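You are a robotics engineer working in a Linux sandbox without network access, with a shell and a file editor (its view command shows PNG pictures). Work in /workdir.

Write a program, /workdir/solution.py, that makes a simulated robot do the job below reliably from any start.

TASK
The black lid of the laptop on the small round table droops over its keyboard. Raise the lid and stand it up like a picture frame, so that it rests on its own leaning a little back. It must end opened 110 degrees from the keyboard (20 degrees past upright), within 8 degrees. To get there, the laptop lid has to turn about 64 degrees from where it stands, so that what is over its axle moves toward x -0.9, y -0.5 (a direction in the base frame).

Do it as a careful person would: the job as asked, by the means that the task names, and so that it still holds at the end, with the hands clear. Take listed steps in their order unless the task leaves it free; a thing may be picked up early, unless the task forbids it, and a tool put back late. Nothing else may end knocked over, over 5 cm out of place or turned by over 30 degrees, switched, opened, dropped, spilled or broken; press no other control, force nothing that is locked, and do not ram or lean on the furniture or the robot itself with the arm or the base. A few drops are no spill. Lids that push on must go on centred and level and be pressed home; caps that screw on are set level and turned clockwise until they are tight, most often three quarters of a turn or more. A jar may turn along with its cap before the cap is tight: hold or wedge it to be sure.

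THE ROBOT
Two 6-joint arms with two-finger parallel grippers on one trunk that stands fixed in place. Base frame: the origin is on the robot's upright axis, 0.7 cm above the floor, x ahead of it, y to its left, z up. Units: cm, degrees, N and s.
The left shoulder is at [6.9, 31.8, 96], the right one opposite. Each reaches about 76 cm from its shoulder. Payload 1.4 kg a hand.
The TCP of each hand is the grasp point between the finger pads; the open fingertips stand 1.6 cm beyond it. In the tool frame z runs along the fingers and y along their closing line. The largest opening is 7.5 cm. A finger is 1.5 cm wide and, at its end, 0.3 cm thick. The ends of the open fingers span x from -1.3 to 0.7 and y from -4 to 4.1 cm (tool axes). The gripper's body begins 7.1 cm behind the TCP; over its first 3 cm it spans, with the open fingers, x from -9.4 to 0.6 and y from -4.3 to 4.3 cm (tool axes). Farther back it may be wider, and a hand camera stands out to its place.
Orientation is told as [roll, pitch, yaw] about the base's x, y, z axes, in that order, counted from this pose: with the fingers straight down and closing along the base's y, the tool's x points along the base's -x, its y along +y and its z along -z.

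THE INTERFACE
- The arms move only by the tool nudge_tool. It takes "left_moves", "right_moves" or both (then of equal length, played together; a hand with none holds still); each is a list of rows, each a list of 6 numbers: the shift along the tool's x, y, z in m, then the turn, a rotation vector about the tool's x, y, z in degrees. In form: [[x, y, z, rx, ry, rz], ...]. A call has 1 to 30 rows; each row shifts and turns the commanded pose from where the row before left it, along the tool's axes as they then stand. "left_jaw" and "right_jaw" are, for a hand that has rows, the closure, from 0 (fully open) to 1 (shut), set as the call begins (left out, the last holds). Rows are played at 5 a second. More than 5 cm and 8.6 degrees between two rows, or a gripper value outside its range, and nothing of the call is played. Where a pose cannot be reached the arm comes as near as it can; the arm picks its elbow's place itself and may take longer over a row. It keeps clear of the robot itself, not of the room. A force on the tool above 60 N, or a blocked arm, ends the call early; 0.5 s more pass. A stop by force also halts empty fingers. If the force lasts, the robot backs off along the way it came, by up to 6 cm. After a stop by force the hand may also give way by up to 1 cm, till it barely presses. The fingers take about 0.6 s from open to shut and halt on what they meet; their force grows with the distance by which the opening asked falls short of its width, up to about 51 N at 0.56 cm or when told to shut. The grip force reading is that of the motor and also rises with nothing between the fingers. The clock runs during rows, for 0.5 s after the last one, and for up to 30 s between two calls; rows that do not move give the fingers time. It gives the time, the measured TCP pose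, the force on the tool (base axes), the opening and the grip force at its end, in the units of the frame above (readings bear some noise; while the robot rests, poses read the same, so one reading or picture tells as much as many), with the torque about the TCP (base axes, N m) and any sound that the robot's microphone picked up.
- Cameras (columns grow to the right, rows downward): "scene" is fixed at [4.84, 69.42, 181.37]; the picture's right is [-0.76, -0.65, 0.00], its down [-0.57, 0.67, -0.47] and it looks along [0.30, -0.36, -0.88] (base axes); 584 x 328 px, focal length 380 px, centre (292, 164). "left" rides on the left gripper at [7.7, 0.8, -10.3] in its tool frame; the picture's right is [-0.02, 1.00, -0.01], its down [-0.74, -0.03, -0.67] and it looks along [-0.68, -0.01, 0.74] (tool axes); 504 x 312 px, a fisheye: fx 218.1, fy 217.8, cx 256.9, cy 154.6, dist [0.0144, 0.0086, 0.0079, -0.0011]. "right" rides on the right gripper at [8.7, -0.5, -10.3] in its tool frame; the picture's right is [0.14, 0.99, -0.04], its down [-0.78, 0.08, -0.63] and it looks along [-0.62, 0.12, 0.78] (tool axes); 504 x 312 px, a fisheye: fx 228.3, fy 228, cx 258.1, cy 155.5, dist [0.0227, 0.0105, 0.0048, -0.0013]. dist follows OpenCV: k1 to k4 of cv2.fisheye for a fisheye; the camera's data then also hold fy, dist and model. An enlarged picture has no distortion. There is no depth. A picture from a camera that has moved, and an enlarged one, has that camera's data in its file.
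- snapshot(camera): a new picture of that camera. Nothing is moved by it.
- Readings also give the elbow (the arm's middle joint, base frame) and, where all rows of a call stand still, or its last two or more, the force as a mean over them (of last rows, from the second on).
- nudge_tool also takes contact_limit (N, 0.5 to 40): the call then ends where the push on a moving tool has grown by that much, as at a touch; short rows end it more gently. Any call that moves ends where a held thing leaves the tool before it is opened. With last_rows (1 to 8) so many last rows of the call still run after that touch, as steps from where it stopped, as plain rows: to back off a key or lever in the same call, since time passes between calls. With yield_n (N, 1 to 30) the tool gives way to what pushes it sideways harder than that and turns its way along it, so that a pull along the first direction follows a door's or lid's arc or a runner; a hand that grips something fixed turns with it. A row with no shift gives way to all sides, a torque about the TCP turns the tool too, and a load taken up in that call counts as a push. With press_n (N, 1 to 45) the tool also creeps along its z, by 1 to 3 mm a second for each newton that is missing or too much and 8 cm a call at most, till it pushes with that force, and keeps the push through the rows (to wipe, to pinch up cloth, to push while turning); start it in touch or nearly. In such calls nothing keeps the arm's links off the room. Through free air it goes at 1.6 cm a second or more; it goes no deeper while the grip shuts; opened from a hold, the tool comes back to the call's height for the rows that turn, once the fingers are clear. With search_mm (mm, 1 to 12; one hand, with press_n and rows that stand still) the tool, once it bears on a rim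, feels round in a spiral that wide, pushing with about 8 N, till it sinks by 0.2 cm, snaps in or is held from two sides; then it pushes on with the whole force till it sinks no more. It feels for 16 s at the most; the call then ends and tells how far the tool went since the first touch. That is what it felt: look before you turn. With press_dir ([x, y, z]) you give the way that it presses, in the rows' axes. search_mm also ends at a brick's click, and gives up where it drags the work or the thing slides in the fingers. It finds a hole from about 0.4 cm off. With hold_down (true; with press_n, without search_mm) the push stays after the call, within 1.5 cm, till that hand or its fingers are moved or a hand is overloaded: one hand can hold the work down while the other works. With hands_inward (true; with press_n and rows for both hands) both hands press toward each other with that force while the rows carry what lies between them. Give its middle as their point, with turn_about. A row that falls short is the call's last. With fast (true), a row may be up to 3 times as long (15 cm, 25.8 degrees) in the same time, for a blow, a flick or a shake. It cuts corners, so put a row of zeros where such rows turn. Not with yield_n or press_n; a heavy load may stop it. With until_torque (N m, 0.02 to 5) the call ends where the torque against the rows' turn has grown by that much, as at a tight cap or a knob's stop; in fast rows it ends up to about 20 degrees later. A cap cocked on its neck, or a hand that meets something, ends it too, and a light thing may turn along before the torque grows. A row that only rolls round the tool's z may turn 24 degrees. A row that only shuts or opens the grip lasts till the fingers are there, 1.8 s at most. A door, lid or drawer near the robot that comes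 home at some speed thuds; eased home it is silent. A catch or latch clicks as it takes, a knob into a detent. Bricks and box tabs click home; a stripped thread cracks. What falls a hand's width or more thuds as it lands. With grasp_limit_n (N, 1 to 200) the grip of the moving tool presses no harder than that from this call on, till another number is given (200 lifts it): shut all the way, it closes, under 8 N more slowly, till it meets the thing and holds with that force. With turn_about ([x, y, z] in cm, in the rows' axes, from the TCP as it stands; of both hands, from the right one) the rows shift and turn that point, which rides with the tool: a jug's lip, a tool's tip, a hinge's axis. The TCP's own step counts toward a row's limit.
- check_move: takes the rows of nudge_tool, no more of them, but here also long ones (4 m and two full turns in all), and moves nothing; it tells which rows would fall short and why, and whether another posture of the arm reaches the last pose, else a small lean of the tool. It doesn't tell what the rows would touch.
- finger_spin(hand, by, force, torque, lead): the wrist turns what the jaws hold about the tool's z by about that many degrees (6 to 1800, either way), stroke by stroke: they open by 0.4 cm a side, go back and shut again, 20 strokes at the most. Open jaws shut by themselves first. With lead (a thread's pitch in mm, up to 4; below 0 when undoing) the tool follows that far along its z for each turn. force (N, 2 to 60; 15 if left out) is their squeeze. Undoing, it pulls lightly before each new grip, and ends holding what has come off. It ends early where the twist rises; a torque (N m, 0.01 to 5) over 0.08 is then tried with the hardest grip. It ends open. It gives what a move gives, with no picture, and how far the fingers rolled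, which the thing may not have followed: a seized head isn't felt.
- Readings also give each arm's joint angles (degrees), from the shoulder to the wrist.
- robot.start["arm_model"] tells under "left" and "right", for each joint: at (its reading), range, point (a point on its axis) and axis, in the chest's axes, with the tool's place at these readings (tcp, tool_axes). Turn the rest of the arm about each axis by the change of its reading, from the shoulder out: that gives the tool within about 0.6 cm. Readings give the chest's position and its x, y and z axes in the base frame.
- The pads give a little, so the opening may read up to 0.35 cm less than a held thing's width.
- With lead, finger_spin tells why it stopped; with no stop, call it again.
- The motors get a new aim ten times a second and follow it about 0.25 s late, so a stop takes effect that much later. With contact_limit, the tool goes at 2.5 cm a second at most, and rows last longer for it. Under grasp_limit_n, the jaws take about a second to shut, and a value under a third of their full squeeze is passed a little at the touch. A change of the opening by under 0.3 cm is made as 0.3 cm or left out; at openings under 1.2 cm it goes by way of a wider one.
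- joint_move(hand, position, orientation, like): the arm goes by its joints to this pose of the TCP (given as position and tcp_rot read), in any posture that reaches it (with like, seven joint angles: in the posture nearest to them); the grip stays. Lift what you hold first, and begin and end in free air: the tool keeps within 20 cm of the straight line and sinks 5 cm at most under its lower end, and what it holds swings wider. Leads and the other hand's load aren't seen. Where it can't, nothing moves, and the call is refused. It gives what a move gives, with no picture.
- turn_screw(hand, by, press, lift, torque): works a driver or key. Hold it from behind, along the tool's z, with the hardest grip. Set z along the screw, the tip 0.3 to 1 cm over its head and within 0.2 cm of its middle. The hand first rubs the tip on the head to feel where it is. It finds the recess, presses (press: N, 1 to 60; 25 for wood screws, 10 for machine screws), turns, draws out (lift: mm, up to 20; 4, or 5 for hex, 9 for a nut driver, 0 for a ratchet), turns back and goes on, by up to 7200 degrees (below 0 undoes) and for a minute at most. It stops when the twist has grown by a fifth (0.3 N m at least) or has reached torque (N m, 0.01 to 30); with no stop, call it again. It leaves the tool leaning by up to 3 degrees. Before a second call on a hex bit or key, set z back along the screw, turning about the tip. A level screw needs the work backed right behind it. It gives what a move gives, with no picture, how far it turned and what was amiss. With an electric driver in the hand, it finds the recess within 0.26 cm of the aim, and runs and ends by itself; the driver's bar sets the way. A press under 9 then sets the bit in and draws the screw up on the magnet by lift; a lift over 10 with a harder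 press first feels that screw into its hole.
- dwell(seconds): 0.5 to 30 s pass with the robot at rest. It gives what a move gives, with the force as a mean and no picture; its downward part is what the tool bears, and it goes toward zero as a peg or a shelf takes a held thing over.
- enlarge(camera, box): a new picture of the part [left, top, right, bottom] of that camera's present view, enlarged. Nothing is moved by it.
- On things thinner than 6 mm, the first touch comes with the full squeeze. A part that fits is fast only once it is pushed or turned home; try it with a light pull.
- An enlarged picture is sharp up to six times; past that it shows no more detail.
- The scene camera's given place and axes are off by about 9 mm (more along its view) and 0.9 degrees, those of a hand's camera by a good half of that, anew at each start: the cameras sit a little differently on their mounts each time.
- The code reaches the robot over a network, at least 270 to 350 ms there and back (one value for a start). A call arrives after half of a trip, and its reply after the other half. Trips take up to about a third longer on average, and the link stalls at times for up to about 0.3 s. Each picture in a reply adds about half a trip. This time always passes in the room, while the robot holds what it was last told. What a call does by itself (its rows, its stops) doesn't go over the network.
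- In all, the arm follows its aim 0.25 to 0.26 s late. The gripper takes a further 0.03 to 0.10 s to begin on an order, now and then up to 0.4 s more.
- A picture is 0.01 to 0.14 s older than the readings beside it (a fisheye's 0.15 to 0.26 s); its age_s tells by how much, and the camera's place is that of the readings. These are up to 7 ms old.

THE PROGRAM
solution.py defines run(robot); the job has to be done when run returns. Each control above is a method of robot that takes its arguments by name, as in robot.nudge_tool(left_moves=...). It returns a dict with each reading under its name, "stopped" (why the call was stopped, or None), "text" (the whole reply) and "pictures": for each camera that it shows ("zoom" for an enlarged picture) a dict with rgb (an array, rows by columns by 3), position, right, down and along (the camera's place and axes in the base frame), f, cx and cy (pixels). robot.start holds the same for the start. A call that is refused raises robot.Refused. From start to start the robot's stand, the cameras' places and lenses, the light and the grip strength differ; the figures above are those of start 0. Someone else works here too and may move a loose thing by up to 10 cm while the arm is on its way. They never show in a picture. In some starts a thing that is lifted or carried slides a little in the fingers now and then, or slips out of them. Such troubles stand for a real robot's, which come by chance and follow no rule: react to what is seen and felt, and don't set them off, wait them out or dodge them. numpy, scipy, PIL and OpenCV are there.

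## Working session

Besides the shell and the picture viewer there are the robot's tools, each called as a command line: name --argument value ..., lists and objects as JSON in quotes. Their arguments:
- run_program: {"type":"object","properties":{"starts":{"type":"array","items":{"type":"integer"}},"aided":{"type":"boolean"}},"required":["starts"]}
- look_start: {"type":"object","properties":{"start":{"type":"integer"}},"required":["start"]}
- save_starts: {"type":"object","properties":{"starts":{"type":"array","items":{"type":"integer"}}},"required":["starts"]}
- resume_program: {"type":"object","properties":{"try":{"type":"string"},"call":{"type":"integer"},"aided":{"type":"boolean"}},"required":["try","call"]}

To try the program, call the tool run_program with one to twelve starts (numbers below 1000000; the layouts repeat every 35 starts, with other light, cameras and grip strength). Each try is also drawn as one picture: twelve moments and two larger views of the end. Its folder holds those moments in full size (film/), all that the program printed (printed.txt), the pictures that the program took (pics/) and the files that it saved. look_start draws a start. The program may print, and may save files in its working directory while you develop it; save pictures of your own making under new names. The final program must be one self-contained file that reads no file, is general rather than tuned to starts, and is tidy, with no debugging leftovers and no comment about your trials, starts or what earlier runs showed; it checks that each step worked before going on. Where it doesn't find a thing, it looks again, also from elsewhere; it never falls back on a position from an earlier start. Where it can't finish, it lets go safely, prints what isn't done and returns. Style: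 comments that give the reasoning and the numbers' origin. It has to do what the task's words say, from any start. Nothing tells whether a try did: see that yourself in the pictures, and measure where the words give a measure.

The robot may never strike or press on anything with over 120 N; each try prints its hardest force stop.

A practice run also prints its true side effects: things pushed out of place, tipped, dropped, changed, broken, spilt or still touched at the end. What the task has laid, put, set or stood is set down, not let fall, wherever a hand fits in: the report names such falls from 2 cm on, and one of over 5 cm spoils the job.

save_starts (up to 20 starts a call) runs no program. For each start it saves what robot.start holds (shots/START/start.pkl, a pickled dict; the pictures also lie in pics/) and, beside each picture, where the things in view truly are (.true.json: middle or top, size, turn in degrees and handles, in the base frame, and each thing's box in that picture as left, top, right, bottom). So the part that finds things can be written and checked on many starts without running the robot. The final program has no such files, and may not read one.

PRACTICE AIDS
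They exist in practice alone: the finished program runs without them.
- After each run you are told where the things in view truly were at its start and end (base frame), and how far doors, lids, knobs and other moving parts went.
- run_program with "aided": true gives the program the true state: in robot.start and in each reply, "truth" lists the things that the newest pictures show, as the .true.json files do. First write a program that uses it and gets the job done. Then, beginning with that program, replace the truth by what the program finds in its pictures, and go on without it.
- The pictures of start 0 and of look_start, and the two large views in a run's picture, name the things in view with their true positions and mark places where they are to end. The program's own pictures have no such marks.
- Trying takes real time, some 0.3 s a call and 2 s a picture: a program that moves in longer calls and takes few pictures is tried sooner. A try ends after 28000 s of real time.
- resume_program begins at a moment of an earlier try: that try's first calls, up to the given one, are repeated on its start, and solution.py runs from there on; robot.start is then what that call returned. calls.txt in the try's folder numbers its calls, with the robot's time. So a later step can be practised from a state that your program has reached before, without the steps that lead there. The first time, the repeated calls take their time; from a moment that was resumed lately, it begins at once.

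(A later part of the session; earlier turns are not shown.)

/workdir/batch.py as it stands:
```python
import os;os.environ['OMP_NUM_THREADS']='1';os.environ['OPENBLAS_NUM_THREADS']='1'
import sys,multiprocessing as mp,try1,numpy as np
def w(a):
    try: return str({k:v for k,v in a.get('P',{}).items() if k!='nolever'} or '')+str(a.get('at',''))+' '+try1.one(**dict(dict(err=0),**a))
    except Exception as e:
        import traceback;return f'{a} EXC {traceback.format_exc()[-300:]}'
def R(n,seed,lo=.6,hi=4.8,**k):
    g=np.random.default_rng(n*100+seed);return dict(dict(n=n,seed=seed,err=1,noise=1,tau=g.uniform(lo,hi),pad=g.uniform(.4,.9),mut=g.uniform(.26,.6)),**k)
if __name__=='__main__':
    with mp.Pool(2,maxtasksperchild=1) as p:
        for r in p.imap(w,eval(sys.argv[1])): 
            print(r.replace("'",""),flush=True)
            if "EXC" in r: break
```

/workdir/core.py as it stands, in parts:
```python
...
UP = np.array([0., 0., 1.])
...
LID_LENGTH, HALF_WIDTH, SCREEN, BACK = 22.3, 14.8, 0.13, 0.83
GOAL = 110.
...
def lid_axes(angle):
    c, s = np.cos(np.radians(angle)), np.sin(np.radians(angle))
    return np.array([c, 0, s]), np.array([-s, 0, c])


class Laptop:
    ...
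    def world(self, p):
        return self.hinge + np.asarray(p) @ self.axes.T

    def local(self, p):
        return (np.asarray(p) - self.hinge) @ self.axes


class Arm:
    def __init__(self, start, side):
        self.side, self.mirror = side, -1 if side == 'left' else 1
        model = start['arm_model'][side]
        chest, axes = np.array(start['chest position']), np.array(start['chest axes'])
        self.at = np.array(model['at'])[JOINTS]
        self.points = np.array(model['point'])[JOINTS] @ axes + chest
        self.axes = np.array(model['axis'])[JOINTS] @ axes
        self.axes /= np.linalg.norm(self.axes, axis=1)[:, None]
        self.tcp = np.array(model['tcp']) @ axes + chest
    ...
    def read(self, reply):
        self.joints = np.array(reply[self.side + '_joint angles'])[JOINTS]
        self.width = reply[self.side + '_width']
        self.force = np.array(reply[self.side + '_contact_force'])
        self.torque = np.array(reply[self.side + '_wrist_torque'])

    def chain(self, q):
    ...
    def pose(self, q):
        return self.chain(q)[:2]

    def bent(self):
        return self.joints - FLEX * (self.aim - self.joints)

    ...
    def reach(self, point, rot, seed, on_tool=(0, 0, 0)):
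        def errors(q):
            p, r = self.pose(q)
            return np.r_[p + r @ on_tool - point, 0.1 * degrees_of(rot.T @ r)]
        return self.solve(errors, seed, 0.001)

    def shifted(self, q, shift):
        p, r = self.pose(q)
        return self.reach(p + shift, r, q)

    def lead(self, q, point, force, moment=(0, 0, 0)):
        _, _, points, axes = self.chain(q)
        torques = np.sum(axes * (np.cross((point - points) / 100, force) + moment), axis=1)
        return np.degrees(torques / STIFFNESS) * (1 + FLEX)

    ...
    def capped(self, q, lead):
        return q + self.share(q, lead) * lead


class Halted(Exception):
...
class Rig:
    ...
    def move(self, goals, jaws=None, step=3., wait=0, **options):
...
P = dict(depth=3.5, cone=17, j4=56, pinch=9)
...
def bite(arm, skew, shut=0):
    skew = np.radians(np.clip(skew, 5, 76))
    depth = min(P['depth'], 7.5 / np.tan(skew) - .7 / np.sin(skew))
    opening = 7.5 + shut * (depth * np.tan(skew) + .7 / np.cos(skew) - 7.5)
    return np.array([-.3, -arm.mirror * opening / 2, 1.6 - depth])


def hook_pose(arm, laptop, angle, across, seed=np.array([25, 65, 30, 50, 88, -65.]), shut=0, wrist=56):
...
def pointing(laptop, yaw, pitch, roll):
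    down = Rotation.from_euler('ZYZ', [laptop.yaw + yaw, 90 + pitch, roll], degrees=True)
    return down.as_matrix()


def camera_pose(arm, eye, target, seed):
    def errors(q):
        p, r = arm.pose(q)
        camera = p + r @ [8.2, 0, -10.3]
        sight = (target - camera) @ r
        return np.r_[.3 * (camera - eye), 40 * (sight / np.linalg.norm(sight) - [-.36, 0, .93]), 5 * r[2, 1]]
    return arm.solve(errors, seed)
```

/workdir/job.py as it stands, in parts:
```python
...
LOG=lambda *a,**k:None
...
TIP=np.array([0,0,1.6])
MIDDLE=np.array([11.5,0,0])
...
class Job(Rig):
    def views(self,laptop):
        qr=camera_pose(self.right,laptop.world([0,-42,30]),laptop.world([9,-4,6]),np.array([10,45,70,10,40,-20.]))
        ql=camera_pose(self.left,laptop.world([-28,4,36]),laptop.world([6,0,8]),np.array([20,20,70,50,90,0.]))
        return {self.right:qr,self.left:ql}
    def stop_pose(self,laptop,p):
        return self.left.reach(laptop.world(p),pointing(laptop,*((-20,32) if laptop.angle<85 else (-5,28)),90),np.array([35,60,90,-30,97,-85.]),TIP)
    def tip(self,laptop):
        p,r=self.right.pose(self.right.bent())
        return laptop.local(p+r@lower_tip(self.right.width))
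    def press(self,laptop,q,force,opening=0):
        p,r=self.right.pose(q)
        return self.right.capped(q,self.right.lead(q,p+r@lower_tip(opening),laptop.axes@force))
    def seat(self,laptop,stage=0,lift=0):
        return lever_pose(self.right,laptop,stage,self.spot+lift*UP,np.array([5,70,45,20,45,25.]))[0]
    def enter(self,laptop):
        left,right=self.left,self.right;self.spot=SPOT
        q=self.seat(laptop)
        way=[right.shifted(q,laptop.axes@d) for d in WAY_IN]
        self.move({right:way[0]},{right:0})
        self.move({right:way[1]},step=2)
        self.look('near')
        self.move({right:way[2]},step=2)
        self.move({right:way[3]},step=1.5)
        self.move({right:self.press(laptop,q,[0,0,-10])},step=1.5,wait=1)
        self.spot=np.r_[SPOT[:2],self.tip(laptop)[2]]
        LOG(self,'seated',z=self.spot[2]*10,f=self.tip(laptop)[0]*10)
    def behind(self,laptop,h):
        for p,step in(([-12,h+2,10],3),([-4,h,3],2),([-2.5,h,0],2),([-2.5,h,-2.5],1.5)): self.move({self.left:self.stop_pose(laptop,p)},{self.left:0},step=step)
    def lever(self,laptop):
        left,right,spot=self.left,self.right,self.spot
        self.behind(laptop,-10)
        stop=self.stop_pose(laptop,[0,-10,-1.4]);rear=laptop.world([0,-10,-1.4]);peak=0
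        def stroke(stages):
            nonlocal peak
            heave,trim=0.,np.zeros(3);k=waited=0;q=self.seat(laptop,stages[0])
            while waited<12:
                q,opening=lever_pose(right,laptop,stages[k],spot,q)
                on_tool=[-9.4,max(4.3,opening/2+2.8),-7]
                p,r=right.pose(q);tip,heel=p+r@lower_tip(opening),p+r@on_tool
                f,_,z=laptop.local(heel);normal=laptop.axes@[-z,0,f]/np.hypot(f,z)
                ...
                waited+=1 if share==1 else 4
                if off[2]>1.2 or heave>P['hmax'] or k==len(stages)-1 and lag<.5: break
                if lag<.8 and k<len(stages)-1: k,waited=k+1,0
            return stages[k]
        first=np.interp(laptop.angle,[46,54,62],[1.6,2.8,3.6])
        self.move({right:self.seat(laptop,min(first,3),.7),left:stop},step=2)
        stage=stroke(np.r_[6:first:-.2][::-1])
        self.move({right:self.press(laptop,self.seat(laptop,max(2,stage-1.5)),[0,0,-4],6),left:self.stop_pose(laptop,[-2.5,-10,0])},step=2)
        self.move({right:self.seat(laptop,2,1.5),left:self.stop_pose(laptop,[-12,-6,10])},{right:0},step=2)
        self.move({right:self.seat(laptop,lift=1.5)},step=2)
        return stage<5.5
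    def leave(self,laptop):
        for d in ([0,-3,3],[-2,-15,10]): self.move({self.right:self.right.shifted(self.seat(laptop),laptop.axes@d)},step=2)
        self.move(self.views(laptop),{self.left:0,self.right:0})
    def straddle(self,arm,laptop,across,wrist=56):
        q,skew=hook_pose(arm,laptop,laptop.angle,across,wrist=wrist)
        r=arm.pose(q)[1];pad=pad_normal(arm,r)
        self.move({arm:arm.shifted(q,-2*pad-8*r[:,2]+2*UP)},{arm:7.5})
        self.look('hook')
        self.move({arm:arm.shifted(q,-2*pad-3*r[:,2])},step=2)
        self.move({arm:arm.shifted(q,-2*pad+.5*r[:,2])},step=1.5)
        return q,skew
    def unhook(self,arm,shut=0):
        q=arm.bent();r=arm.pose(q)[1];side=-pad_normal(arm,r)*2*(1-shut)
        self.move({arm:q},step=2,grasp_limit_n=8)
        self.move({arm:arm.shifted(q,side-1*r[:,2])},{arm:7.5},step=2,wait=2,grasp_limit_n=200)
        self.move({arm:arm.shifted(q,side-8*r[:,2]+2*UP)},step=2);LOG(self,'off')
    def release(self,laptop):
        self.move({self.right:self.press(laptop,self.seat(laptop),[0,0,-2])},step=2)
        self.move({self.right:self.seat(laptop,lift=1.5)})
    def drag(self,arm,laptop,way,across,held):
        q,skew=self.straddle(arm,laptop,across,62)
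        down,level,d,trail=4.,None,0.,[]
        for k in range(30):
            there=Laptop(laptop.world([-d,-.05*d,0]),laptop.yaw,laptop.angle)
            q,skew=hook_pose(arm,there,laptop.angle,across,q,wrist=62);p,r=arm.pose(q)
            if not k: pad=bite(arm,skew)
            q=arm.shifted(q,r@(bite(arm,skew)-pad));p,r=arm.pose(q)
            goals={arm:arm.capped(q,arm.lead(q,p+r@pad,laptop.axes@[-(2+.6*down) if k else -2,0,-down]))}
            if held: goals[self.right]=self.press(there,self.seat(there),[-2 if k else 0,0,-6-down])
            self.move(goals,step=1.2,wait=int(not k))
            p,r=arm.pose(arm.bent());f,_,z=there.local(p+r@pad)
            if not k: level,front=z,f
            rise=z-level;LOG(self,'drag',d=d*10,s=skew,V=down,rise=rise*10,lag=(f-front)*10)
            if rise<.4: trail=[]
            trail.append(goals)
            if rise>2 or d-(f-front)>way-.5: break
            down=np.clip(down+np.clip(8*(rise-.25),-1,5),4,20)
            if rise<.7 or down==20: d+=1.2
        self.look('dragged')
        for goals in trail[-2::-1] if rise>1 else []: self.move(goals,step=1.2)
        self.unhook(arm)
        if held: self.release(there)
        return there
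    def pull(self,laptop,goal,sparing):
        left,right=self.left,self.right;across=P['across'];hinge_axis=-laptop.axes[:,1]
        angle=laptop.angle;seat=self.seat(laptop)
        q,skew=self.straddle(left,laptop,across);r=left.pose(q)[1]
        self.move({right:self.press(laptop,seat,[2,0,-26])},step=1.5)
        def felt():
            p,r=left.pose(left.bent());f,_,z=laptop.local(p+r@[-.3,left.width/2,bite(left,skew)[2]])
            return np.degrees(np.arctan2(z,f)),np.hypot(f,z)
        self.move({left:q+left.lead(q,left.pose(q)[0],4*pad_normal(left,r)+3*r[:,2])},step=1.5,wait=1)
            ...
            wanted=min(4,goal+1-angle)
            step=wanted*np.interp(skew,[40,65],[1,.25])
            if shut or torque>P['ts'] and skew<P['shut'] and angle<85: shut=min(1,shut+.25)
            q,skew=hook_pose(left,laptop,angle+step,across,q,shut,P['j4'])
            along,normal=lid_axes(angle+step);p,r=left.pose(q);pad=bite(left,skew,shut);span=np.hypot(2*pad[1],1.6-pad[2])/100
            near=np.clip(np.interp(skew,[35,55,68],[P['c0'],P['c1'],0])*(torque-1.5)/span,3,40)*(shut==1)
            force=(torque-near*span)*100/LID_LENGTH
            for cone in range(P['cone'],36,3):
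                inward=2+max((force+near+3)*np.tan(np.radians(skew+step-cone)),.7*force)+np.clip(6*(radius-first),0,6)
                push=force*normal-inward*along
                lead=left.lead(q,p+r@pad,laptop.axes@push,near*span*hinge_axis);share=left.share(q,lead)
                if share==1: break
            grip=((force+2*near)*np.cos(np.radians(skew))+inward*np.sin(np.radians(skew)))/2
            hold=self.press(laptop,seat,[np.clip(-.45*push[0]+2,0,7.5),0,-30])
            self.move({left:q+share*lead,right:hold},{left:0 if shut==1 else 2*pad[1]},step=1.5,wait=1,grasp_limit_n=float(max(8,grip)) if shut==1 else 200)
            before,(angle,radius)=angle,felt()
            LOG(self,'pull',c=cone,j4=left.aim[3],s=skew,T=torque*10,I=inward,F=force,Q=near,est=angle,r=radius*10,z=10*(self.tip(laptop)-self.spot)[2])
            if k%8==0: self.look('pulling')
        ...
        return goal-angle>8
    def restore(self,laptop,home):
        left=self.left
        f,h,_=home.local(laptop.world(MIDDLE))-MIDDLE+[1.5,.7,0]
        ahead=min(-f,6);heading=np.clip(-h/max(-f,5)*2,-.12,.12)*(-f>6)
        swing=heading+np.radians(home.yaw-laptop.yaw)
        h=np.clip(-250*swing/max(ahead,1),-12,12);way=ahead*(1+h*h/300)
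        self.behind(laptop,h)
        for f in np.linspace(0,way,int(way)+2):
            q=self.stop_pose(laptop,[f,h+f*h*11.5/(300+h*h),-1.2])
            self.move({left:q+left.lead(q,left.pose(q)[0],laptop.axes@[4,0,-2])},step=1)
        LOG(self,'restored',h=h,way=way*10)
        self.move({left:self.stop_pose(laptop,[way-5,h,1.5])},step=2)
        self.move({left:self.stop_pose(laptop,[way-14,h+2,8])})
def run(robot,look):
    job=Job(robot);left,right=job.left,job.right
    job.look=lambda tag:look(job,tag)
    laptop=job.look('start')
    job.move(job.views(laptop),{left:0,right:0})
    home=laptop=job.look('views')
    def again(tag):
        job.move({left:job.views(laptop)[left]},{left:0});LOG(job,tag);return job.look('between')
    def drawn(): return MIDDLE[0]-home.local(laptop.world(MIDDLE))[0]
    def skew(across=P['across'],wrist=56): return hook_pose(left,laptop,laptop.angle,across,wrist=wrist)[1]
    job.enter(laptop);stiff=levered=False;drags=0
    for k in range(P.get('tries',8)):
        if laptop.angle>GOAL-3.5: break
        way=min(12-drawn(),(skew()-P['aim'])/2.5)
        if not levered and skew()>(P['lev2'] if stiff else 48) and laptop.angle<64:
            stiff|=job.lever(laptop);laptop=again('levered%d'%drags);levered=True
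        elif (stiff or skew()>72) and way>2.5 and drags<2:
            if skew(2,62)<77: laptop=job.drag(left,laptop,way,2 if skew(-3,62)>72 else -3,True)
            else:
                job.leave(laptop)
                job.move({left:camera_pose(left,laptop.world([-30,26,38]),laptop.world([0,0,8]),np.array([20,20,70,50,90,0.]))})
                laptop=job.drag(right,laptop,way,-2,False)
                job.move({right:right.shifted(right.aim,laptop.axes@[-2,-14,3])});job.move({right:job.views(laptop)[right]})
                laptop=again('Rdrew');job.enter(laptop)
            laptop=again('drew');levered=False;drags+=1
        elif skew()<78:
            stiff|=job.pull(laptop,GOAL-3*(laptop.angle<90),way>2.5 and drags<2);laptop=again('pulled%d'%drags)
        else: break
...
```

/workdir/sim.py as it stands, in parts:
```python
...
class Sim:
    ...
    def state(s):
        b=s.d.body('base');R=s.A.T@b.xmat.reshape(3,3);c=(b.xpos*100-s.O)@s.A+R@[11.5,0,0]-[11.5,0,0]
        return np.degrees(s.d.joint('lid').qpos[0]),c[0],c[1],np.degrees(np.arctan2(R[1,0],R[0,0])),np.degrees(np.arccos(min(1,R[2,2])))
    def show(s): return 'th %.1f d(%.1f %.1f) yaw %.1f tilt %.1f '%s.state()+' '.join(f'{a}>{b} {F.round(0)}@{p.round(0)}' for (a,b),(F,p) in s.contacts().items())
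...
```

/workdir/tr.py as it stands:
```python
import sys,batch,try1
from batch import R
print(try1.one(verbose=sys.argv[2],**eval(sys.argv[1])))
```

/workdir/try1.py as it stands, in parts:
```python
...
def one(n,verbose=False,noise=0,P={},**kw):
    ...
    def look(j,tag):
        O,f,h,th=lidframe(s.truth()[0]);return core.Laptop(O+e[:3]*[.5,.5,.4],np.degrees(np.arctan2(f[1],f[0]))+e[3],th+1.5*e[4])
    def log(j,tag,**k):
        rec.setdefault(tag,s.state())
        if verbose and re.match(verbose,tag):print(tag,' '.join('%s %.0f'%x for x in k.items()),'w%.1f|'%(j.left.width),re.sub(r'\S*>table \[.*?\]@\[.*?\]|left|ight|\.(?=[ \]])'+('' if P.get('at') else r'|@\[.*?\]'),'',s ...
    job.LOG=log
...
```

```bash
cd /workdir && python - <<'E' | cut -c1-200 | tail -32
import core,job,try1,batch,re
old=core.Rig.move;on=[]
def mv(self,*a,**k):
    old(self,*a,**k)
    s=self.robot
    if s.state()[0]>115: print(self.left.aim.round(0),re.sub(r'\.(?=[ \]])','',s.show()).replace('  ',' '))
core.Rig.move=mv
print(try1.one(**batch.R(12,1,3.4,5.2)))
E
```

```text
[ 55.  12.  74.  70. 111.  44.] th 115.6 d(-13.7 0.1) yaw 8.0 tilt 0.0 
[ 55.  12.  74.  70. 111.  44.] th 115.6 d(-13.7 0.1) yaw 8.0 tilt 0.0 
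[ 56.  13.  74.  70. 111.  45.] th 115.6 d(-13.7 0.1) yaw 8.0 tilt 0.0 
[ 63.  15. 151. -32. 137. -55.] th 115.6 d(-15.7 -0.2) yaw 8.0 tilt 28.2 leftf1>lid [-1 0 -1]@[-33  3 13]
[ 52.  41. 137. -51. 129. -64.] th 115.6 d(-11.2 -2.6) yaw 0.8 tilt 53.1 leftplate>lid [ 4 -0 -1]@[-29 -3  4]
[ 50.  49. 133. -56. 127. -66.] th 115.6 d(-10.9 -2.7) yaw 0.6 tilt 59.3 lid>table [ 0 -0 -14]@[-5 -2 -2] leftplate>lid [ 0 -0 -1]@[-26  7  1]
[ 50.  56. 131. -60. 127. -66.] th 115.6 d(-11.9 -2.7) yaw 0.6 tilt 64.4 lid>table [ 1 -0 -16]@[-7 -1 -2] leftf1>lid [ 1 -0 -3]@[-16  8 -1]
[ 46.  54. 128. -57. 124. -68.] th 115.6 d(-11.9 -2.7) yaw 0.6 tilt 64.4 lid>table [ 0  0 -14]@[-5 -2 -2] leftf1>lid [ 0 0 -1]@[-14  8 -1]
[ 45.  54. 126. -57. 123. -69.] th 115.6 d(-11.6 -2.7) yaw 0.6 tilt 62.8 lid>table [ 0 -0 -14]@[-5 -2 -2] leftf1>lid [ 0 -0 -1]@[-13  9 -1]
[ 44.  54. 125. -56. 122. -70.] th 115.6 d(-11.4 -2.7) yaw 0.6 tilt 61.9 lid>table [ 0  0 -13]@[-5 -2 -2] leftplate>lid [ 0 0 -1]@[-21  9 -0]
[ 42.  55. 124. -56. 121. -71.] th 115.6 d(-11.2 -2.7) yaw 0.6 tilt 60.9 lid>table [ 0  0 -14]@[-5 -2 -2] leftplate>lid [ 0 0 -1]@[-20  9  0]
[ 41.  55. 123. -55. 120. -72.] th 115.6 d(-11.1 -2.7) yaw 0.6 tilt 60.3 lid>table [ 0  0 -14]@[-5 -2 -2] leftplate>lid [ 0 0 -1]@[-20  9  0]
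[ 40.  56. 121. -55. 119. -73.] th 115.6 d(-11.0 -2.7) yaw 0.6 tilt 59.8 lid>table [ 0  0 -14]@[-5 -2 -2] leftplate>lid [ 0 0 -1]@[-19 10  0]
[ 39.  56. 120. -54. 118. -73.] th 115.6 d(-10.9 -2.7) yaw 0.6 tilt 59.2 lid>table [ 0  0 -14]@[-5 -2 -2] leftplate>lid [ 0 0 -1]@[-18 10  0]
[ 37.  56. 118. -54. 117. -74.] th 115.6 d(-10.7 -2.7) yaw 0.6 tilt 58.4 lid>table [ 0  0 -14]@[-5 -2 -2] leftplate>lid [ 0 0 -1]@[-17 10  0]
[ 36.  57. 117. -53. 116. -75.] th 115.6 d(-10.5 -2.7) yaw 0.6 tilt 57.2 lid>table [ 0  0 -15]@[-5 -1 -2] leftplate>lid [ 0 0 -2]@[-16 11  1]
[ 35.  58. 115. -52. 115. -75.] th 115.6 d(-10.2 -2.7) yaw 0.6 tilt 55.6 lid>table [ 0  0 -15]@[-5 -1 -2] leftplate>lid [ 0 0 -2]@[-15 11  1]
[ 43.  49. 124. -50. 122. -71.] th 115.6 d(-9.5 -2.7) yaw 0.6 tilt 51.8 leftplate>lid [-0 0 -0]@[-20  9  2]
[ 52.  26. 145. -44. 129. -64.] th 115.6 d(-7.1 -2.6) yaw 0.6 tilt 36.6 leftf1>lid [-1 0 -1]@[-25  9 10]
[ 56.  13.  74.  70. 111.  45.] th 115.4 d(-3.9 -2.6) yaw 0.6 tilt 0.0 
[ 57.  33. 122. -29. 127. -67.] th 115.4 d(-3.9 -2.6) yaw 0.6 tilt 0.0 
[ 51.  55. 101. -32. 122. -71.] th 115.4 d(-3.9 -2.6) yaw 0.6 tilt 0.0 
[ 50.  62.  96. -34. 121. -71.] th 115.4 d(-3.9 -2.6) yaw 0.6 tilt 0.0 
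[ 50.  66.  94. -37. 121. -71.] th 115.4 d(-3.9 -2.6) yaw 0.6 tilt 0.0 leftf1>table [ 0 -0 -1]@[-5 -3 -2]
[ 47.  67.  88. -33. 118. -73.] th 115.4 d(-3.4 -2.6) yaw 0.6 tilt 0.0 leftf1>table [ 0 -0 -1]@[-4 -4 -2] leftf0>base [ 4 0 -0]@[-3 -3 -1] leftf0>lid [1 0 0]@[-4 -3 -0]
[ 46.  68.  86. -31. 118. -73.] th 115.4 d(-2.6 -2.6) yaw 0.6 tilt 0.0 leftf1>table [ 0 0 -1]@[-3 -4 -2] leftf0>base [4 0 0]@[-2 -3 -1]
[ 46.  69.  83. -30. 117. -73.] th 115.4 d(-1.7 -2.6) yaw 0.6 tilt 0.0 leftf1>table [ 0 0 -1]@[-2 -4 -2] leftf0>base [ 4 0 -0]@[-2 -3 -1]
[ 45.  70.  81. -29. 117. -74.] th 115.4 d(-0.9 -2.6) yaw 0.6 tilt 0.0 leftf1>table [ 0 0 -1]@[-1 -4 -2] leftf0>base [ 4 0 -0]@[-1 -3 -1]
[ 50.  59.  97. -33. 121. -71.] th 115.4 d(-0.9 -2.6) yaw 0.6 tilt 0.0 
[ 56.  37. 121. -33. 126. -67.] th 115.4 d(-0.9 -2.6) yaw 0.6 tilt 0.0 
[ 45.  28.  54.  70. 103.  27.] th 115.4 d(-0.9 -2.6) yaw 0.6 tilt 0.0 
12 tau 4.2 pad 0.5 mut 0.35|dre 62 (-14 -0) y7|pul 104 (-14 0) y8|ope 116 (-14 0) y8|end 115 (-1 -3) y1 tilt 64 lead 35 t 163 {('lid', 'table'): 21} 
```

```bash
cd /workdir && python - <<'E'
s=open('core.py').read()
s=s.replace('''class Arm:
''','''def box_distance(points, low, high):
    beyond = np.maximum(low - points, points - high)
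    return np.linalg.norm(np.maximum(beyond, 0), axis=1) + np.minimum(beyond.max(axis=1), 0)


class Arm:
''')
s=s.replace('''    def bent(self):''','''    def balls(self, q, opening):
        p, r, points, _ = self.chain(q)
        hand = [[x, side * (opening / 2 + y), z, radius] for side in (1, -1)
                for x, y, z, radius in ([0, 0, 1, .8], [-1.5, 0, -2.5, 2], [-1.5, 1.4, -7, 2.5], [-7.5, 1.4, -7, 2.5])]
        hand = np.array(hand + [[-4.5, 0, -12, 3.5], [-4.5, 0, -17, 3.5], [4, 0, -12, 1], [9, 0, -11.8, 2.5]])
        links = np.vstack([np.linspace(points[2], points[3], 5), (points[3] + points[4]) / 2])
        return np.vstack([p + hand[:, :3] @ r.T, links]), np.r_[hand[:, 3], [4] * 6]

    def bent(self):''')
open('core.py','w').write(s)

s=open('job.py').read()
a=s.index('    def stop_pose');b=s.index('    def tip(')
s=s[:a]+'''    def travel(self,arm,goal,opening):
        laptop=self.laptop;along,normal=lid_axes(laptop.angle);other=self.left if arm is self.right else self.right
        others,sizes=other.balls(other.joints,other.width)
        def room(q):
            centres,radii=arm.balls(q,max(opening,arm.width));local=laptop.local(centres);beside=self.home.local(centres)
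            return np.min([box_distance(np.c_[local@along,local[:,1],local@normal],[0,-HALF_WIDTH,0],[LID_LENGTH,HALF_WIDTH,BACK]),local[:,2],
                box_distance(beside,[2,16,0],[40,60,34]),box_distance(beside,[-16,16,0],[40,60,9]),
                (np.linalg.norm(centres[:,None]-others,axis=2)-sizes).min(axis=1)]-radii)
        start=arm.aim;need=min(3,room(start)-.3,room(goal)-.3)
        def clear(a,b): return all(room(q)>need for q in np.linspace(a,b,2+int(np.abs(b-a).max()/4)))
        spread=np.random.default_rng(0).normal(size=(600,6))*np.linspace(0,1,600)[:,None]*[30,40,50,50,40,40]
        via=next((q for q in np.clip((start+goal)/2+spread,arm.low,arm.high) if clear(q,start) and clear(q,goal)),None)
        if via is None: raise Halted('no clear way')
        self.move({arm:via},{arm:opening});self.move({arm:goal})
    def stop_pose(self,arm,laptop,p):
        return arm.reach(laptop.world(p),pointing(laptop,20*arm.mirror,30,90),np.array([35,60,90,-30,97,85.*arm.mirror]),TIP)
'''+s[b:]
s=s.replace("self.move({right:way[0]},{right:0})","self.travel(right,way[0],0)")
a=s.index('    def behind');b=s.index('    def lever(')
s=s[:a]+s[b:]
s=s.replace("        self.behind(laptop,-10)\n","        self.travel(left,self.stop_pose(left,laptop,[-4,-10,4]),0)\n        for z in (0,-2.5): self.move({left:self.stop_pose(left,laptop,[-2.5,-10,z])},step=1.5)\n")
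s=s.replace("self.stop_pose(laptop,","self.stop_pose(left,laptop,").replace("[-12,-6,10]","[-5,-10,4]")
s=s.replace("self.move({arm:arm.shifted(q,-2*pad-8*r[:,2]+2*UP)},{arm:7.5})","self.travel(arm,arm.shifted(q,-2*pad-8*r[:,2]+2*UP),7.5)")
s=s.replace("        self.move(self.views(laptop),{self.left:0,self.right:0})\n","        self.travel(self.right,self.views(laptop)[self.right],0)\n")
s=s.replace("[-2 if k else 0,0,-6-down]","[-2 if k else 0,0,min(0,13*across/(across+11)+4)-down]")
s=s.replace("inward=2+max((force+near+3)*np.tan(np.radians(skew+step-cone)),.7*force)+np.clip(6*(radius-first),0,6)",
 "inward=2+max((force+near+3)*np.tan(np.radians(skew+step-cone)),.7*force)+np.clip(6*(radius-first),0,6)\n                if shut<1: inward=min(inward,(force+3)*np.tan(np.radians(min(80,skew+10))))")
a=s.index('    def restore');
s=s[:a]+'''    def restore(self,laptop,home):
        f,h,_=home.local(laptop.world(MIDDLE))-MIDDLE+[1.5,.7,0]
        ahead=min(-f,6);heading=np.clip(-h/max(-f,5)*2,-.12,.12)*(-f>6)
        swing=heading+np.radians(home.yaw-laptop.yaw)
        h=np.clip(-250*swing/max(ahead,1),-12,12);way=ahead*(1+h*h/300)
        along,normal=lid_axes(laptop.angle);spot=2.5*along+BACK*normal+[0,h,0];end=spot+[way,0,0]
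        p,r=self.right.pose(self.stop_pose(self.right,laptop,end))
        arm=self.right if np.linalg.norm(laptop.local(p+r@TIP)-end)<.5 else self.left
        self.travel(arm,self.stop_pose(arm,laptop,spot+[-5,0,2]),0)
        self.move({arm:self.stop_pose(arm,laptop,spot+[-1.5,0,0])},step=1.5)
        for f in np.linspace(0,way,int(way/2)+2):
            q=self.stop_pose(arm,laptop,spot+[f,f*h*11.5/(300+h*h),0])
            self.move({arm:q+arm.lead(q,arm.pose(q)[0],laptop.axes@[5,0,1])},step=1)
        LOG(self,'restored',h=h,way=way*10)
        self.move({arm:self.stop_pose(arm,laptop,end+[-6,0,2])},step=2)
        self.laptop=Laptop(laptop.world([ahead,0,0]),laptop.yaw,laptop.angle)
        self.travel(arm,self.views(self.laptop)[arm],0)
def run(robot,look):
    job=Job(robot);left,right=job.left,job.right
    job.look=lambda tag:look(job,tag)
    job.home=job.laptop=laptop=job.look('start')
    for arm,q in job.views(laptop).items(): job.travel(arm,q,0)
    job.home=job.laptop=home=laptop=job.look('views')
    def again(tag):
        job.laptop=job.look('off')
        job.travel(left,job.views(job.laptop)[left],0);LOG(job,tag);job.laptop=job.look('between');return job.laptop
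    def drawn(): return MIDDLE[0]-home.local(laptop.world(MIDDLE))[0]
    def skew(across=P['across'],wrist=56,arm=left): return hook_pose(arm,laptop,laptop.angle,across,wrist=wrist)[1]
    job.enter(laptop);stiff=levered=False;drags=0
    for k in range(P.get('tries',9)):
        if laptop.angle>GOAL-4.5: break
        way=min(11.5-drawn(),(skew()-P['aim'])/2.5)
        if not levered and skew()>(P['lev2'] if stiff else 48) and laptop.angle<64:
            stiff|=job.lever(laptop);laptop=again('levered%d'%drags);levered=True
        elif (stiff or skew()>72) and way>2.5 and drags<4:
            steer=np.clip((home.yaw-laptop.yaw)/3,-2,2)
            across=next((h for h in (-5+2*steer,-2.5,0) if skew(h,62)<75),None)
            if across is not None: job.drag(left,laptop,min(way,7-across),across,True)
            else:
                job.leave(laptop)
                job.travel(left,camera_pose(left,laptop.world([-30,26,38]),laptop.world([0,0,8]),np.array([20,20,70,50,90,0.])),0)
                across=next((h for h in (steer,-3) if skew(h,62,right)<77),-6)
                job.laptop=job.drag(right,laptop,min(way,7+across/2),across,False)
                job.travel(right,job.views(job.laptop)[right],0)
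                laptop=again('Rdrew');job.enter(laptop)
            laptop=again('drew%d'%drags);levered=drawn()<9;drags+=1
        elif skew()<78:
            stiff|=job.pull(laptop,GOAL,way>2.5 and drags<4);laptop=again('pulled%d'%drags)
        else: break
    job.leave(laptop)
    job.laptop=laptop=job.look('end');LOG(job,'open')
    for k in range(5):
        if drawn()<3: break
        job.restore(laptop,home);laptop=again('back')
    LOG(job,'end')
'''
open('job.py','w').write(s)
E
time python batch.py "[R(n,1,3.4,5.2) for n in (1,2,4,5,8,10,11,12,14,16,17,22,23,26,31,33,34)]"
```

```text
 1 tau 5.1 pad 0.58 mut 0.53|dre 63 (-0 0) y-0|dre 63 (-0 -0) y-0|dre 63 (-0 -0) y-0|dre 63 (-0 -0) y-0|pul 63 (0 0) y0|ope 65 (0 0) y1|end 65 (0 0) y1 tilt 0 lead 37 t 297  
 2 tau 5.2 pad 0.67 mut 0.43|lev 62 (0 0) y0|pul 63 (1 -0) y3|dre 64 (-9 -1) y0|dre 64 (-11 -1) y0|pul 106 (-11 -1) y1|ope 106 (-11 -1) y1 tilt 0 lead 37 t 204  no clear way
 4 tau 4.6 pad 0.59 mut 0.28|lev 53 (-1 -0) y-2|dre 53 (-11 -0) y-7|lev 57 (-11 -1) y-8|pul 102 (-14 -0) y-8|ope 108 (-14 -0) y-7 tilt 6 lead 37 t 204  no clear way
 5 tau 5.2 pad 0.72 mut 0.4|lev 57 (0 0) y0|dre 57 (-10 -0) y-5|pul 110 (-11 0) y-3|ope 110 (-11 0) y-3 tilt 7 lead 38 t 148  no clear way
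 8 tau 3.5 pad 0.55 mut 0.34|lev 59 (-0 -0) y-0|Rdr 59 (-7 -0) y-1|dre 59 (-7 -0) y-1|dre 59 (-12 -0) y-3|lev 59 (-12 -0) y-3|pul 111 (-12 -0) y-2|ope 111 (-12 -0) y-2 tilt 0 lead 37 t 209  no clear way
 10 tau 4.5 pad 0.41 mut 0.32|lev 56 (-1 0) y-2|dre 56 (-12 0) y-4|lev 56 (-12 0) y-5|pul 103 (-16 1) y-3|ope 110 (-16 1) y-3 tilt 4 lead 38 t 211  no clear way
 11 tau 5 pad 0.44 mut 0.54|lev 46 (-1 -0) y-2|Rdr 46 (-9 -1) y-2|dre 46 (-9 -1) y-2|dre 46 (-11 -1) y-2|lev 46 (-12 -1) y-4|pul 47 (-12 -1) y-4|ope 54 (-15 1) y6|end 54 (-13 1) y1 tilt 7 lead 37 t 464 {(rightcam, lid): 10} 
 12 tau 4.2 pad 0.5 mut 0.35|dre 62 (-6 0) y-1|pul 63 (-6 0) y0|dre 63 (-10 0) y-3|pul 107 (-10 0) y-1|ope 107 (-10 0) y-1 tilt 0 lead 37 t 155  no clear way
 14 tau 4.8 pad 0.55 mut 0.33|lev 58 (-1 -0) y-2|dre 58 (-12 0) y-7|pul 106 (-14 1) y-5|ope 106 (-14 1) y-5 tilt 0 lead 38 t 141  no clear way
 16 tau 3.8 pad 0.77 mut 0.51|lev 61 (0 -0) y0|Rdr 60 (0 -0) y0|dre 60 (0 -0) y0|dre 60 (0 -0) y0|dre 60 (0 0) y0|dre 58 (0 0) y0|ope 58 (0 0) y0|end 58 (0 0) y0 tilt 34 lead 37 t 266 {(rightcam, table): 11} 
 17 tau 4.1 pad 0.55 mut 0.49|lev 58 (-0 -0) y-1|dre 58 (-11 -0) y-3|pul 111 (-11 -0) y-2|ope 111 (-11 -0) y-2 tilt 6 lead 37 t 145  no clear way
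 22 tau 4.7 pad 0.47 mut 0.5|lev 63 (-0 0) y-0|dre 63 (-1 -0) y-1|dre 64 (-11 -0) y-2|pul 103 (-11 -0) y-2|ope 110 (-11 -0) y-2 tilt 9 lead 38 t 218  no clear way
 23 tau 4.7 pad 0.82 mut 0.41|lev 55 (0 -0) y-0|dre 55 (-10 -0) y-9|lev 55 (-10 -0) y-9|pul 112 (-11 0) y-9|ope 112 (-11 0) y-9 tilt 3 lead 38 t 185 {(lid, small parts box): 8, (base, small parts box): 13} no clear way
 26 tau 3.8 pad 0.63 mut 0.45|lev 57 (-0 -0) y-0|dre 57 (-13 -1) y-7|pul 110 (-13 -1) y-8|ope 110 (-13 -1) y-8 tilt 3 lead 37 t 161 {(rightcam, lid): 9} no clear way
 31 tau 4.6 pad 0.53 mut 0.36|lev 56 (-0 -0) y-0|Rdr 56 (-7 -1) y-1|dre 56 (-7 -1) y-1|dre 56 (-11 -1) y-3|lev 56 (-11 -1) y-3|pul 64 (-14 -0) y-2|ope 110 (-14 -0) y-1 tilt 0 lead 37 t 253  no clear way
 33 tau 4.2 pad 0.66 mut 0.4|lev 46 (-0 3) y3|Rdr 46 (-3 1) y-6|dre 46 (-3 1) y-7|dre 46 (-3 1) y-7|dre 46 (-3 1) y-7|dre 46 (-3 1) y-7|ope 46 (-3 1) y-7|end 46 (-3 1) y-7 tilt 0 lead 25 t 221 {(lid, small parts box): 21, (rightcam, lid): 9} 
 34 tau 5.2 pad 0.54 mut 0.53|lev 52 (-1 -0) y-2|Rdr 52 (-8 -1) y-4|dre 52 (-8 -1) y-4|dre 52 (-11 -0) y-5|lev 56 (-12 -0) y-6|pul 57 (-11 -0) y-6|ope 67 (-11 -0) y-4|end 67 (-3 -1) y-3 tilt 5 lead 38 t 456  
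real	1m22.492s
user	2m31.785s
sys	0m0.251s
```

```bash
cd /workdir && python - <<'E'
s=open('job.py').read()
a=s.index('    def drag(');b=s.index('    def pull(')
s=s[:a]+'''    def drag(self,arm,laptop,way,across,held):
        q,skew=self.straddle(arm,laptop,across,62);pad=bite(arm,skew)
        pull,extra,done,rise,trail=2.,0.,0.,0,[]
        for k in range(40):
            d=done+1.3*(k>0)
            there=Laptop(laptop.world([-d,-.05*d,0]),laptop.yaw,laptop.angle)
            q,skew=hook_pose(arm,there,laptop.angle,across,q,wrist=62)
            q=arm.shifted(q,arm.pose(q)[1]@(bite(arm,skew)-pad));p,r=arm.pose(q)
            goals={arm:arm.capped(q,arm.lead(q,p+r@pad,laptop.axes@[-pull,0,-3-.45*pull-extra*(not held)]))}
            if held: goals[self.right]=self.press(there,self.seat(there),[-2*(k>0),0,min(-4,13*across/(across+11))-extra])
            self.move(goals,step=1.2,wait=int(not k))
            p,r=arm.pose(arm.bent());f,_,z=laptop.local(p+r@pad)
            if not k: level,front=z,f
            gain,done,rise=front-f-done,front-f,z-level;LOG(self,'drag',d=done*10,s=skew,H=pull,D=extra,rise=rise*10)
            trail=trail*int(rise>.5)+[goals]
            if rise>2.5 or done>way-.5 or pull>27: break
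            extra=np.clip(extra+np.clip(6*(rise-.4),-.5,4),0,22)
            pull=max(2,pull+np.clip(3*(.9-gain),-2,2))
        self.look('dragged')
        for goals in trail[-2::-1] if rise>1.2 else []: self.move(goals,step=1.2)
        self.unhook(arm)
        if held: self.release(there)
        return there
'''+s[b:]
open('job.py','w').write(s)
E
python tr.py "R(1,1,3.4,5.2)" 'drag|dre' | cut -c1-175 | head -36; python - <<'E' | cut -c1-200 | tail -32
import core,job,try1,batch,re
old=job.Job.travel
def tv(self,arm,goal,o):
    try: old(self,arm,goal,o)
    except core.Halted:
        print(arm.side,arm.aim.round(),goal.round(),self.left.joints.round());L=self.laptop;print(L.local(arm.balls(goal,0)[0]).round().T);print(L.local(self.left.balls(self.left.joints,0)[0]).round().T);raise
job.Job.travel=tv
print(try1.one(**batch.R(12,1,3.4,5.2)))
E
```

```text
drag d 0 s 74 H 2 D 0 rise 0 w7.5| th 62.9 d(-0.0 0.0) yaw -0.1 tilt 0.0 f0>lid [-6 2 -3] rf1>base [1 2 -11]
drag d 8 s 71 H 4 D 0 rise 6 w7.5| th 62.9 d(-0.0 0.0) yaw -0.1 tilt 0.0 f0>lid [-7 1 -5] rf1>base [-3 0 -11]
drag d 65 s 69 H 4 D 1 rise -85 w7.5| th 62.9 d(-0.0 0.0) yaw -0.1 tilt 0.0 rf1>base [-4 -0 -11]
drag d 107 s 56 H 2 D 0 rise -58 w7.5| th 62.9 d(-0.0 0.0) yaw -0.1 tilt 0.0 rf1>base [-4 1 -11]
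drag d 152 s 48 H 2 D 0 rise -57 w7.5| th 62.9 d(-0.0 0.0) yaw -0.1 tilt 0.0 rf1>base [-4 0 -11]
drew0  w0.0| th 62.9 d(-0.1 0.0) yaw -0.3 tilt 0.0 rf0>lid [-2 1 1]
drag d 0 s 74 H 2 D 0 rise 0 w7.5| th 62.9 d(-0.1 0.0) yaw -0.3 tilt 0.0 f0>lid [-6 2 -3] rf1>base [3 0 -11]
drag d 8 s 71 H 4 D 0 rise 6 w7.5| th 62.9 d(-0.1 0.0) yaw -0.3 tilt 0.0 f0>lid [-7 1 -5] rf1>base [-1 -2 -10]
drag d 65 s 69 H 4 D 1 rise -85 w7.5| th 62.9 d(-0.1 0.0) yaw -0.3 tilt 0.0 rf1>base [-2 -2 -11]
drag d 108 s 56 H 2 D 0 rise -58 w7.5| th 62.9 d(-0.1 0.0) yaw -0.3 tilt 0.0 rf1>base [-3 -0 -10]
drag d 153 s 48 H 2 D 0 rise -57 w7.5| th 62.9 d(-0.1 0.0) yaw -0.3 tilt 0.0 rf1>base [-3 0 -10]
drew1  w0.0| th 62.9 d(-0.1 0.1) yaw -0.4 tilt 0.0 rf0>lid [-2 1 1]
drag d 0 s 73 H 2 D 0 rise 0 w7.5| th 62.9 d(-0.1 0.1) yaw -0.4 tilt 0.0 f0>lid [-7 2 -3] rf1>base [3 -0 -11]
drag d 8 s 70 H 4 D 0 rise 6 w7.5| th 62.9 d(-0.1 0.1) yaw -0.4 tilt 0.0 f0>lid [-7 1 -5] rf1>base [-1 -2 -10]
drag d 66 s 69 H 4 D 1 rise -84 w7.5| th 62.9 d(-0.1 0.1) yaw -0.4 tilt 0.0 rf1>base [-2 -2 -11]
drag d 110 s 56 H 2 D 1 rise -57 w7.5| th 62.9 d(-0.1 0.1) yaw -0.4 tilt 0.0 rf1>base [-3 -0 -10]
drew2  w0.0| th 62.9 d(-0.1 0.1) yaw -0.4 tilt 0.0 
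drag d 0 s 73 H 2 D 0 rise 0 w7.5| th 62.9 d(-0.1 0.1) yaw -0.4 tilt 0.0 f0>lid [-6 2 -3] rf1>base [3 0 -11]
drag d 8 s 70 H 4 D 0 rise 6 w7.5| th 62.9 d(-0.1 0.0) yaw -0.5 tilt 0.0 f0>lid [-7 1 -5] rf1>base [-1 -2 -10]
drag d 67 s 69 H 4 D 1 rise -85 w7.5| th 62.9 d(-0.1 0.0) yaw -0.5 tilt 0.0 rf1>base [-2 -2 -11]
drag d 110 s 56 H 2 D 1 rise -57 w7.5| th 62.9 d(-0.1 0.0) yaw -0.4 tilt 0.0 rf1>base [-3 -0 -10]
drew3  w0.0| th 62.9 d(-0.1 0.0) yaw -0.4 tilt 0.0 
1 tau 5.1 pad 0.58 mut 0.53|dre 63 (-0 0) y-0|dre 63 (-0 0) y-0|dre 63 (-0 0) y-0|dre 63 (-0 0) y-0|pul 63 (0 0) y0|ope 65 (0 0) y1|end 65 (0 0) y1 tilt 0 lead 37 t 290  
right [-10.  19.  78.  70.  54. -77.] [ 50.  40. 130. -44. 123. 112.] [ 49.  14.  71.  69. 106.  29.]
[[ -7.  -9. -12. -10.  -7.  -9. -14. -12. -16. -20. -19. -21. -28. -27. -26. -24. -23. -21.]
 [  6.   3.   2.  -4.   6.   3.   2.  -4.  -2.  -4.   6.  10. -17. -15. -13. -11.  -9.  -5.]
 [  4.   6.  10.  10.   4.   6.   7.   7.  11.  13.  11.  11.  41.  35.  29.  23.  18.  17.]]
[[-15. -16. -18. -12. -15. -16. -18. -13. -18. -20. -25. -29. -41. -36. -32. -27. -23. -20.]
 [  2.   2.   4.   3.   2.   2.   1.   0.   2.   3.   3.   4.  20.  16.  13.   9.   5.   3.]
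 [ 30.  34.  38.  41.  30.  34.  38.  41.  44.  48.  39.  37.  46.  48.  50.  52.  54.  52.]]
12 tau 4.2 pad 0.5 mut 0.35|dre 62 (-8 0) y-0|pul 63 (-7 0) y1|dre 63 (-11 0) y0|pul 109 (-11 1) y1|ope 109 (-11 1) y1 tilt 0 lead 37 t 159  no clear way
```

```bash
cd /workdir && python - <<'E'
s=open('job.py').read()
s=s.replace("laptop.world([-28,4,36]),laptop.world([6,0,8])","self.home.world([-30,22,38]),laptop.world([6,0,8])")
s=s.replace("                job.travel(left,camera_pose(left,laptop.world([-30,26,38]),laptop.world([0,0,8]),np.array([20,20,70,50,90,0.])),0)\n","")
s=s.replace("next((h for h in (-5+2*steer,-2.5,0) if skew(h,62)<75),None)","next((h for h,most in ((-4+2*steer,62),(-2,68),(0,72),(2,76)) if skew(h,62)<most),None)")
s=s.replace("q=arm.shifted(q,arm.pose(q)[1]@(bite(arm,skew)-pad));p,r=arm.pose(q)","q=arm.shifted(q,arm.pose(q)[1]@(bite(arm,skew)-pad+[0,0,1]));p,r=arm.pose(q)")
s=s.replace("self.move({arm:arm.shifted(q,-2*pad+.5*r[:,2])},step=1.5)","self.move({arm:arm.shifted(q,-2*pad+.5*r[:,2])},step=1.5)\n        if skew>55: self.move({arm:arm.shifted(q,-.7*pad+1.2*r[:,2]-1.5*UP)},step=1.5)")
open('job.py','w').write(s)
E
time python batch.py "[R(n,1,3.4,5.2) for n in (1,2,4,5,8,10,11,12,14,16,17,22,23,26,31,33,34)]"
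```

```text
 1 tau 5.1 pad 0.58 mut 0.53|dre 64 (-4 1) y5|pul 64 (-3 1) y5|dre 65 (-5 1) y8|dre 66 (-5 1) y7|dre 68 (-6 1) y6|pul 68 (-5 1) y7|ope 71 (-5 1) y7|end 71 (-2 1) y0 tilt 7 lead 38 t 340  
 2 tau 5.2 pad 0.67 mut 0.43|lev 62 (0 0) y0|pul 62 (2 -0) y4|dre 63 (-6 -1) y2|dre 63 (-11 -1) y1|pul 107 (-11 -1) y2|ope 107 (-11 -1) y2 tilt 0 lead 37 t 210  no clear way
 4 tau 4.6 pad 0.59 mut 0.28|lev 53 (-1 -0) y-2|dre 53 (-8 -0) y-1|dre 53 (-12 0) y-3|pul 99 (-17 1) y-1|ope 108 (-17 1) y0 tilt 4 lead 36 t 199  no clear way
 5 tau 5.2 pad 0.72 mut 0.4|lev 57 (0 0) y0|dre 57 (-14 0) y-1|pul 109 (-14 0) y-1|ope 109 (-14 0) y-1 tilt 7 lead 38 t 164 {(rightcam, lid): 5} no clear way
 8 tau 3.5 pad 0.55 mut 0.34|lev 59 (-0 -0) y-0|Rdr 59 (-7 -0) y-2|dre 59 (-7 -0) y-2|dre 59 (-12 0) y0|lev 59 (-12 0) y0|pul 110 (-12 0) y1|ope 110 (-12 0) y1 tilt 0 lead 37 t 205  no clear way
 10 tau 4.5 pad 0.41 mut 0.32|lev 56 (-1 0) y-2|dre 56 (-9 0) y2|lev 56 (-10 0) y1|pul 100 (-14 1) y2|ope 110 (-14 1) y2 tilt 4 lead 38 t 223  no clear way
 11 tau 5 pad 0.44 mut 0.54|lev 46 (-1 -0) y-2|Rdr 46 (-10 -1) y4|dre 46 (-10 -1) y4|lev 46 (-11 -1) y2|pul 46 (-11 -1) y2|ope 53 (-13 0) y8|end 53 (-12 0) y6 tilt 7 lead 38 t 473 {(rightcam, lid): 16} 
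 12 tau 4.2 pad 0.5 mut 0.35|dre 62 (-5 1) y0|pul 62 (-4 1) y3|dre 62 (-11 0) y2|pul 107 (-11 1) y3|ope 107 (-11 1) y3 tilt 0 lead 38 t 155  no clear way
 14 tau 4.8 pad 0.55 mut 0.33|lev 58 (-1 -0) y-2|dre 58 (-9 0) y-1|dre 58 (-11 0) y-1|lev 58 (-12 0) y-3|pul 104 (-15 1) y-2|ope 109 (-15 1) y-2 tilt 0 lead 37 t 239  no clear way
 16 tau 3.8 pad 0.77 mut 0.51|lev 61 (0 -0) y0|Rdr 61 (0 0) y0|dre 61 (0 0) y0|dre 61 (-0 -0) y-0|dre 61 (-0 1) y2|dre 62 (0 1) y3|ope 62 (0 1) y3|end 62 (0 1) y3 tilt 6 lead 37 t 200 {(rightcam, table): 11} 
 17 tau 4.1 pad 0.55 mut 0.49|lev 58 (-0 -0) y-1|dre 58 (-8 0) y1|dre 58 (-12 0) y2|pul 110 (-12 0) y2|ope 110 (-12 0) y2 tilt 6 lead 36 t 185  no clear way
 22 tau 4.7 pad 0.47 mut 0.5|lev 63 (-0 0) y-0|dre 63 (-3 -0) y-1|dre 63 (-4 0) y-1|dre 64 (-6 0) y1|dre 65 (-8 0) y1|pul 107 (-8 1) y2|ope 107 (-8 1) y2 tilt 7 lead 38 t 230  no clear way
 23 tau 4.7 pad 0.82 mut 0.41|lev 55 (0 -0) y-0|dre 54 (-8 -0) y-0|dre 54 (-12 0) y-0|pul 109 (-13 1) y2|ope 109 (-13 1) y2 tilt 3 lead 38 t 169  no clear way
 26 tau 3.8 pad 0.63 mut 0.45|lev 57 (-0 -0) y-0|dre 57 (-11 -0) y-1|pul 112 (-11 0) y-0|ope 112 (-11 0) y-0|end 112 (-0 1) y4 tilt 3 lead 37 t 190  
 31 tau 4.6 pad 0.53 mut 0.36|lev 56 (-0 -0) y-0|Rdr 55 (-8 -1) y-1|dre 55 (-8 -1) y-1|dre 55 (-12 -0) y3|lev 55 (-12 -1) y2|pul 100 (-15 -0) y3|ope 111 (-15 -0) y3 tilt 0 lead 37 t 280 {(rightcam, lid): 1} no clear way
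 33 tau 4.2 pad 0.66 mut 0.4|lev 46 (-0 3) y3|Rdr 46 (-4 0) y-9|dre 46 (-4 0) y-9|dre 45 (-4 0) y-9|dre 44 (-4 0) y-9|dre 44 (-9 -2) y-21|ope 44 (-9 -2) y-21|end 44 (-7 -3) y-16 tilt 10 lead 31 t 337 {(lid, small parts box): 20, (rightcam, lid): 33} 
 34 tau 5.2 pad 0.54 mut 0.53|lev 52 (-1 -0) y-2|Rdr 52 (-8 0) y3|dre 52 (-8 0) y3|dre 52 (-12 0) y4|lev 58 (-12 0) y3|pul 61 (-12 0) y4|ope 113 (-12 0) y5 tilt 5 lead 38 t 290  no clear way
real	1m29.179s
user	2m50.615s
sys	0m0.261s
```

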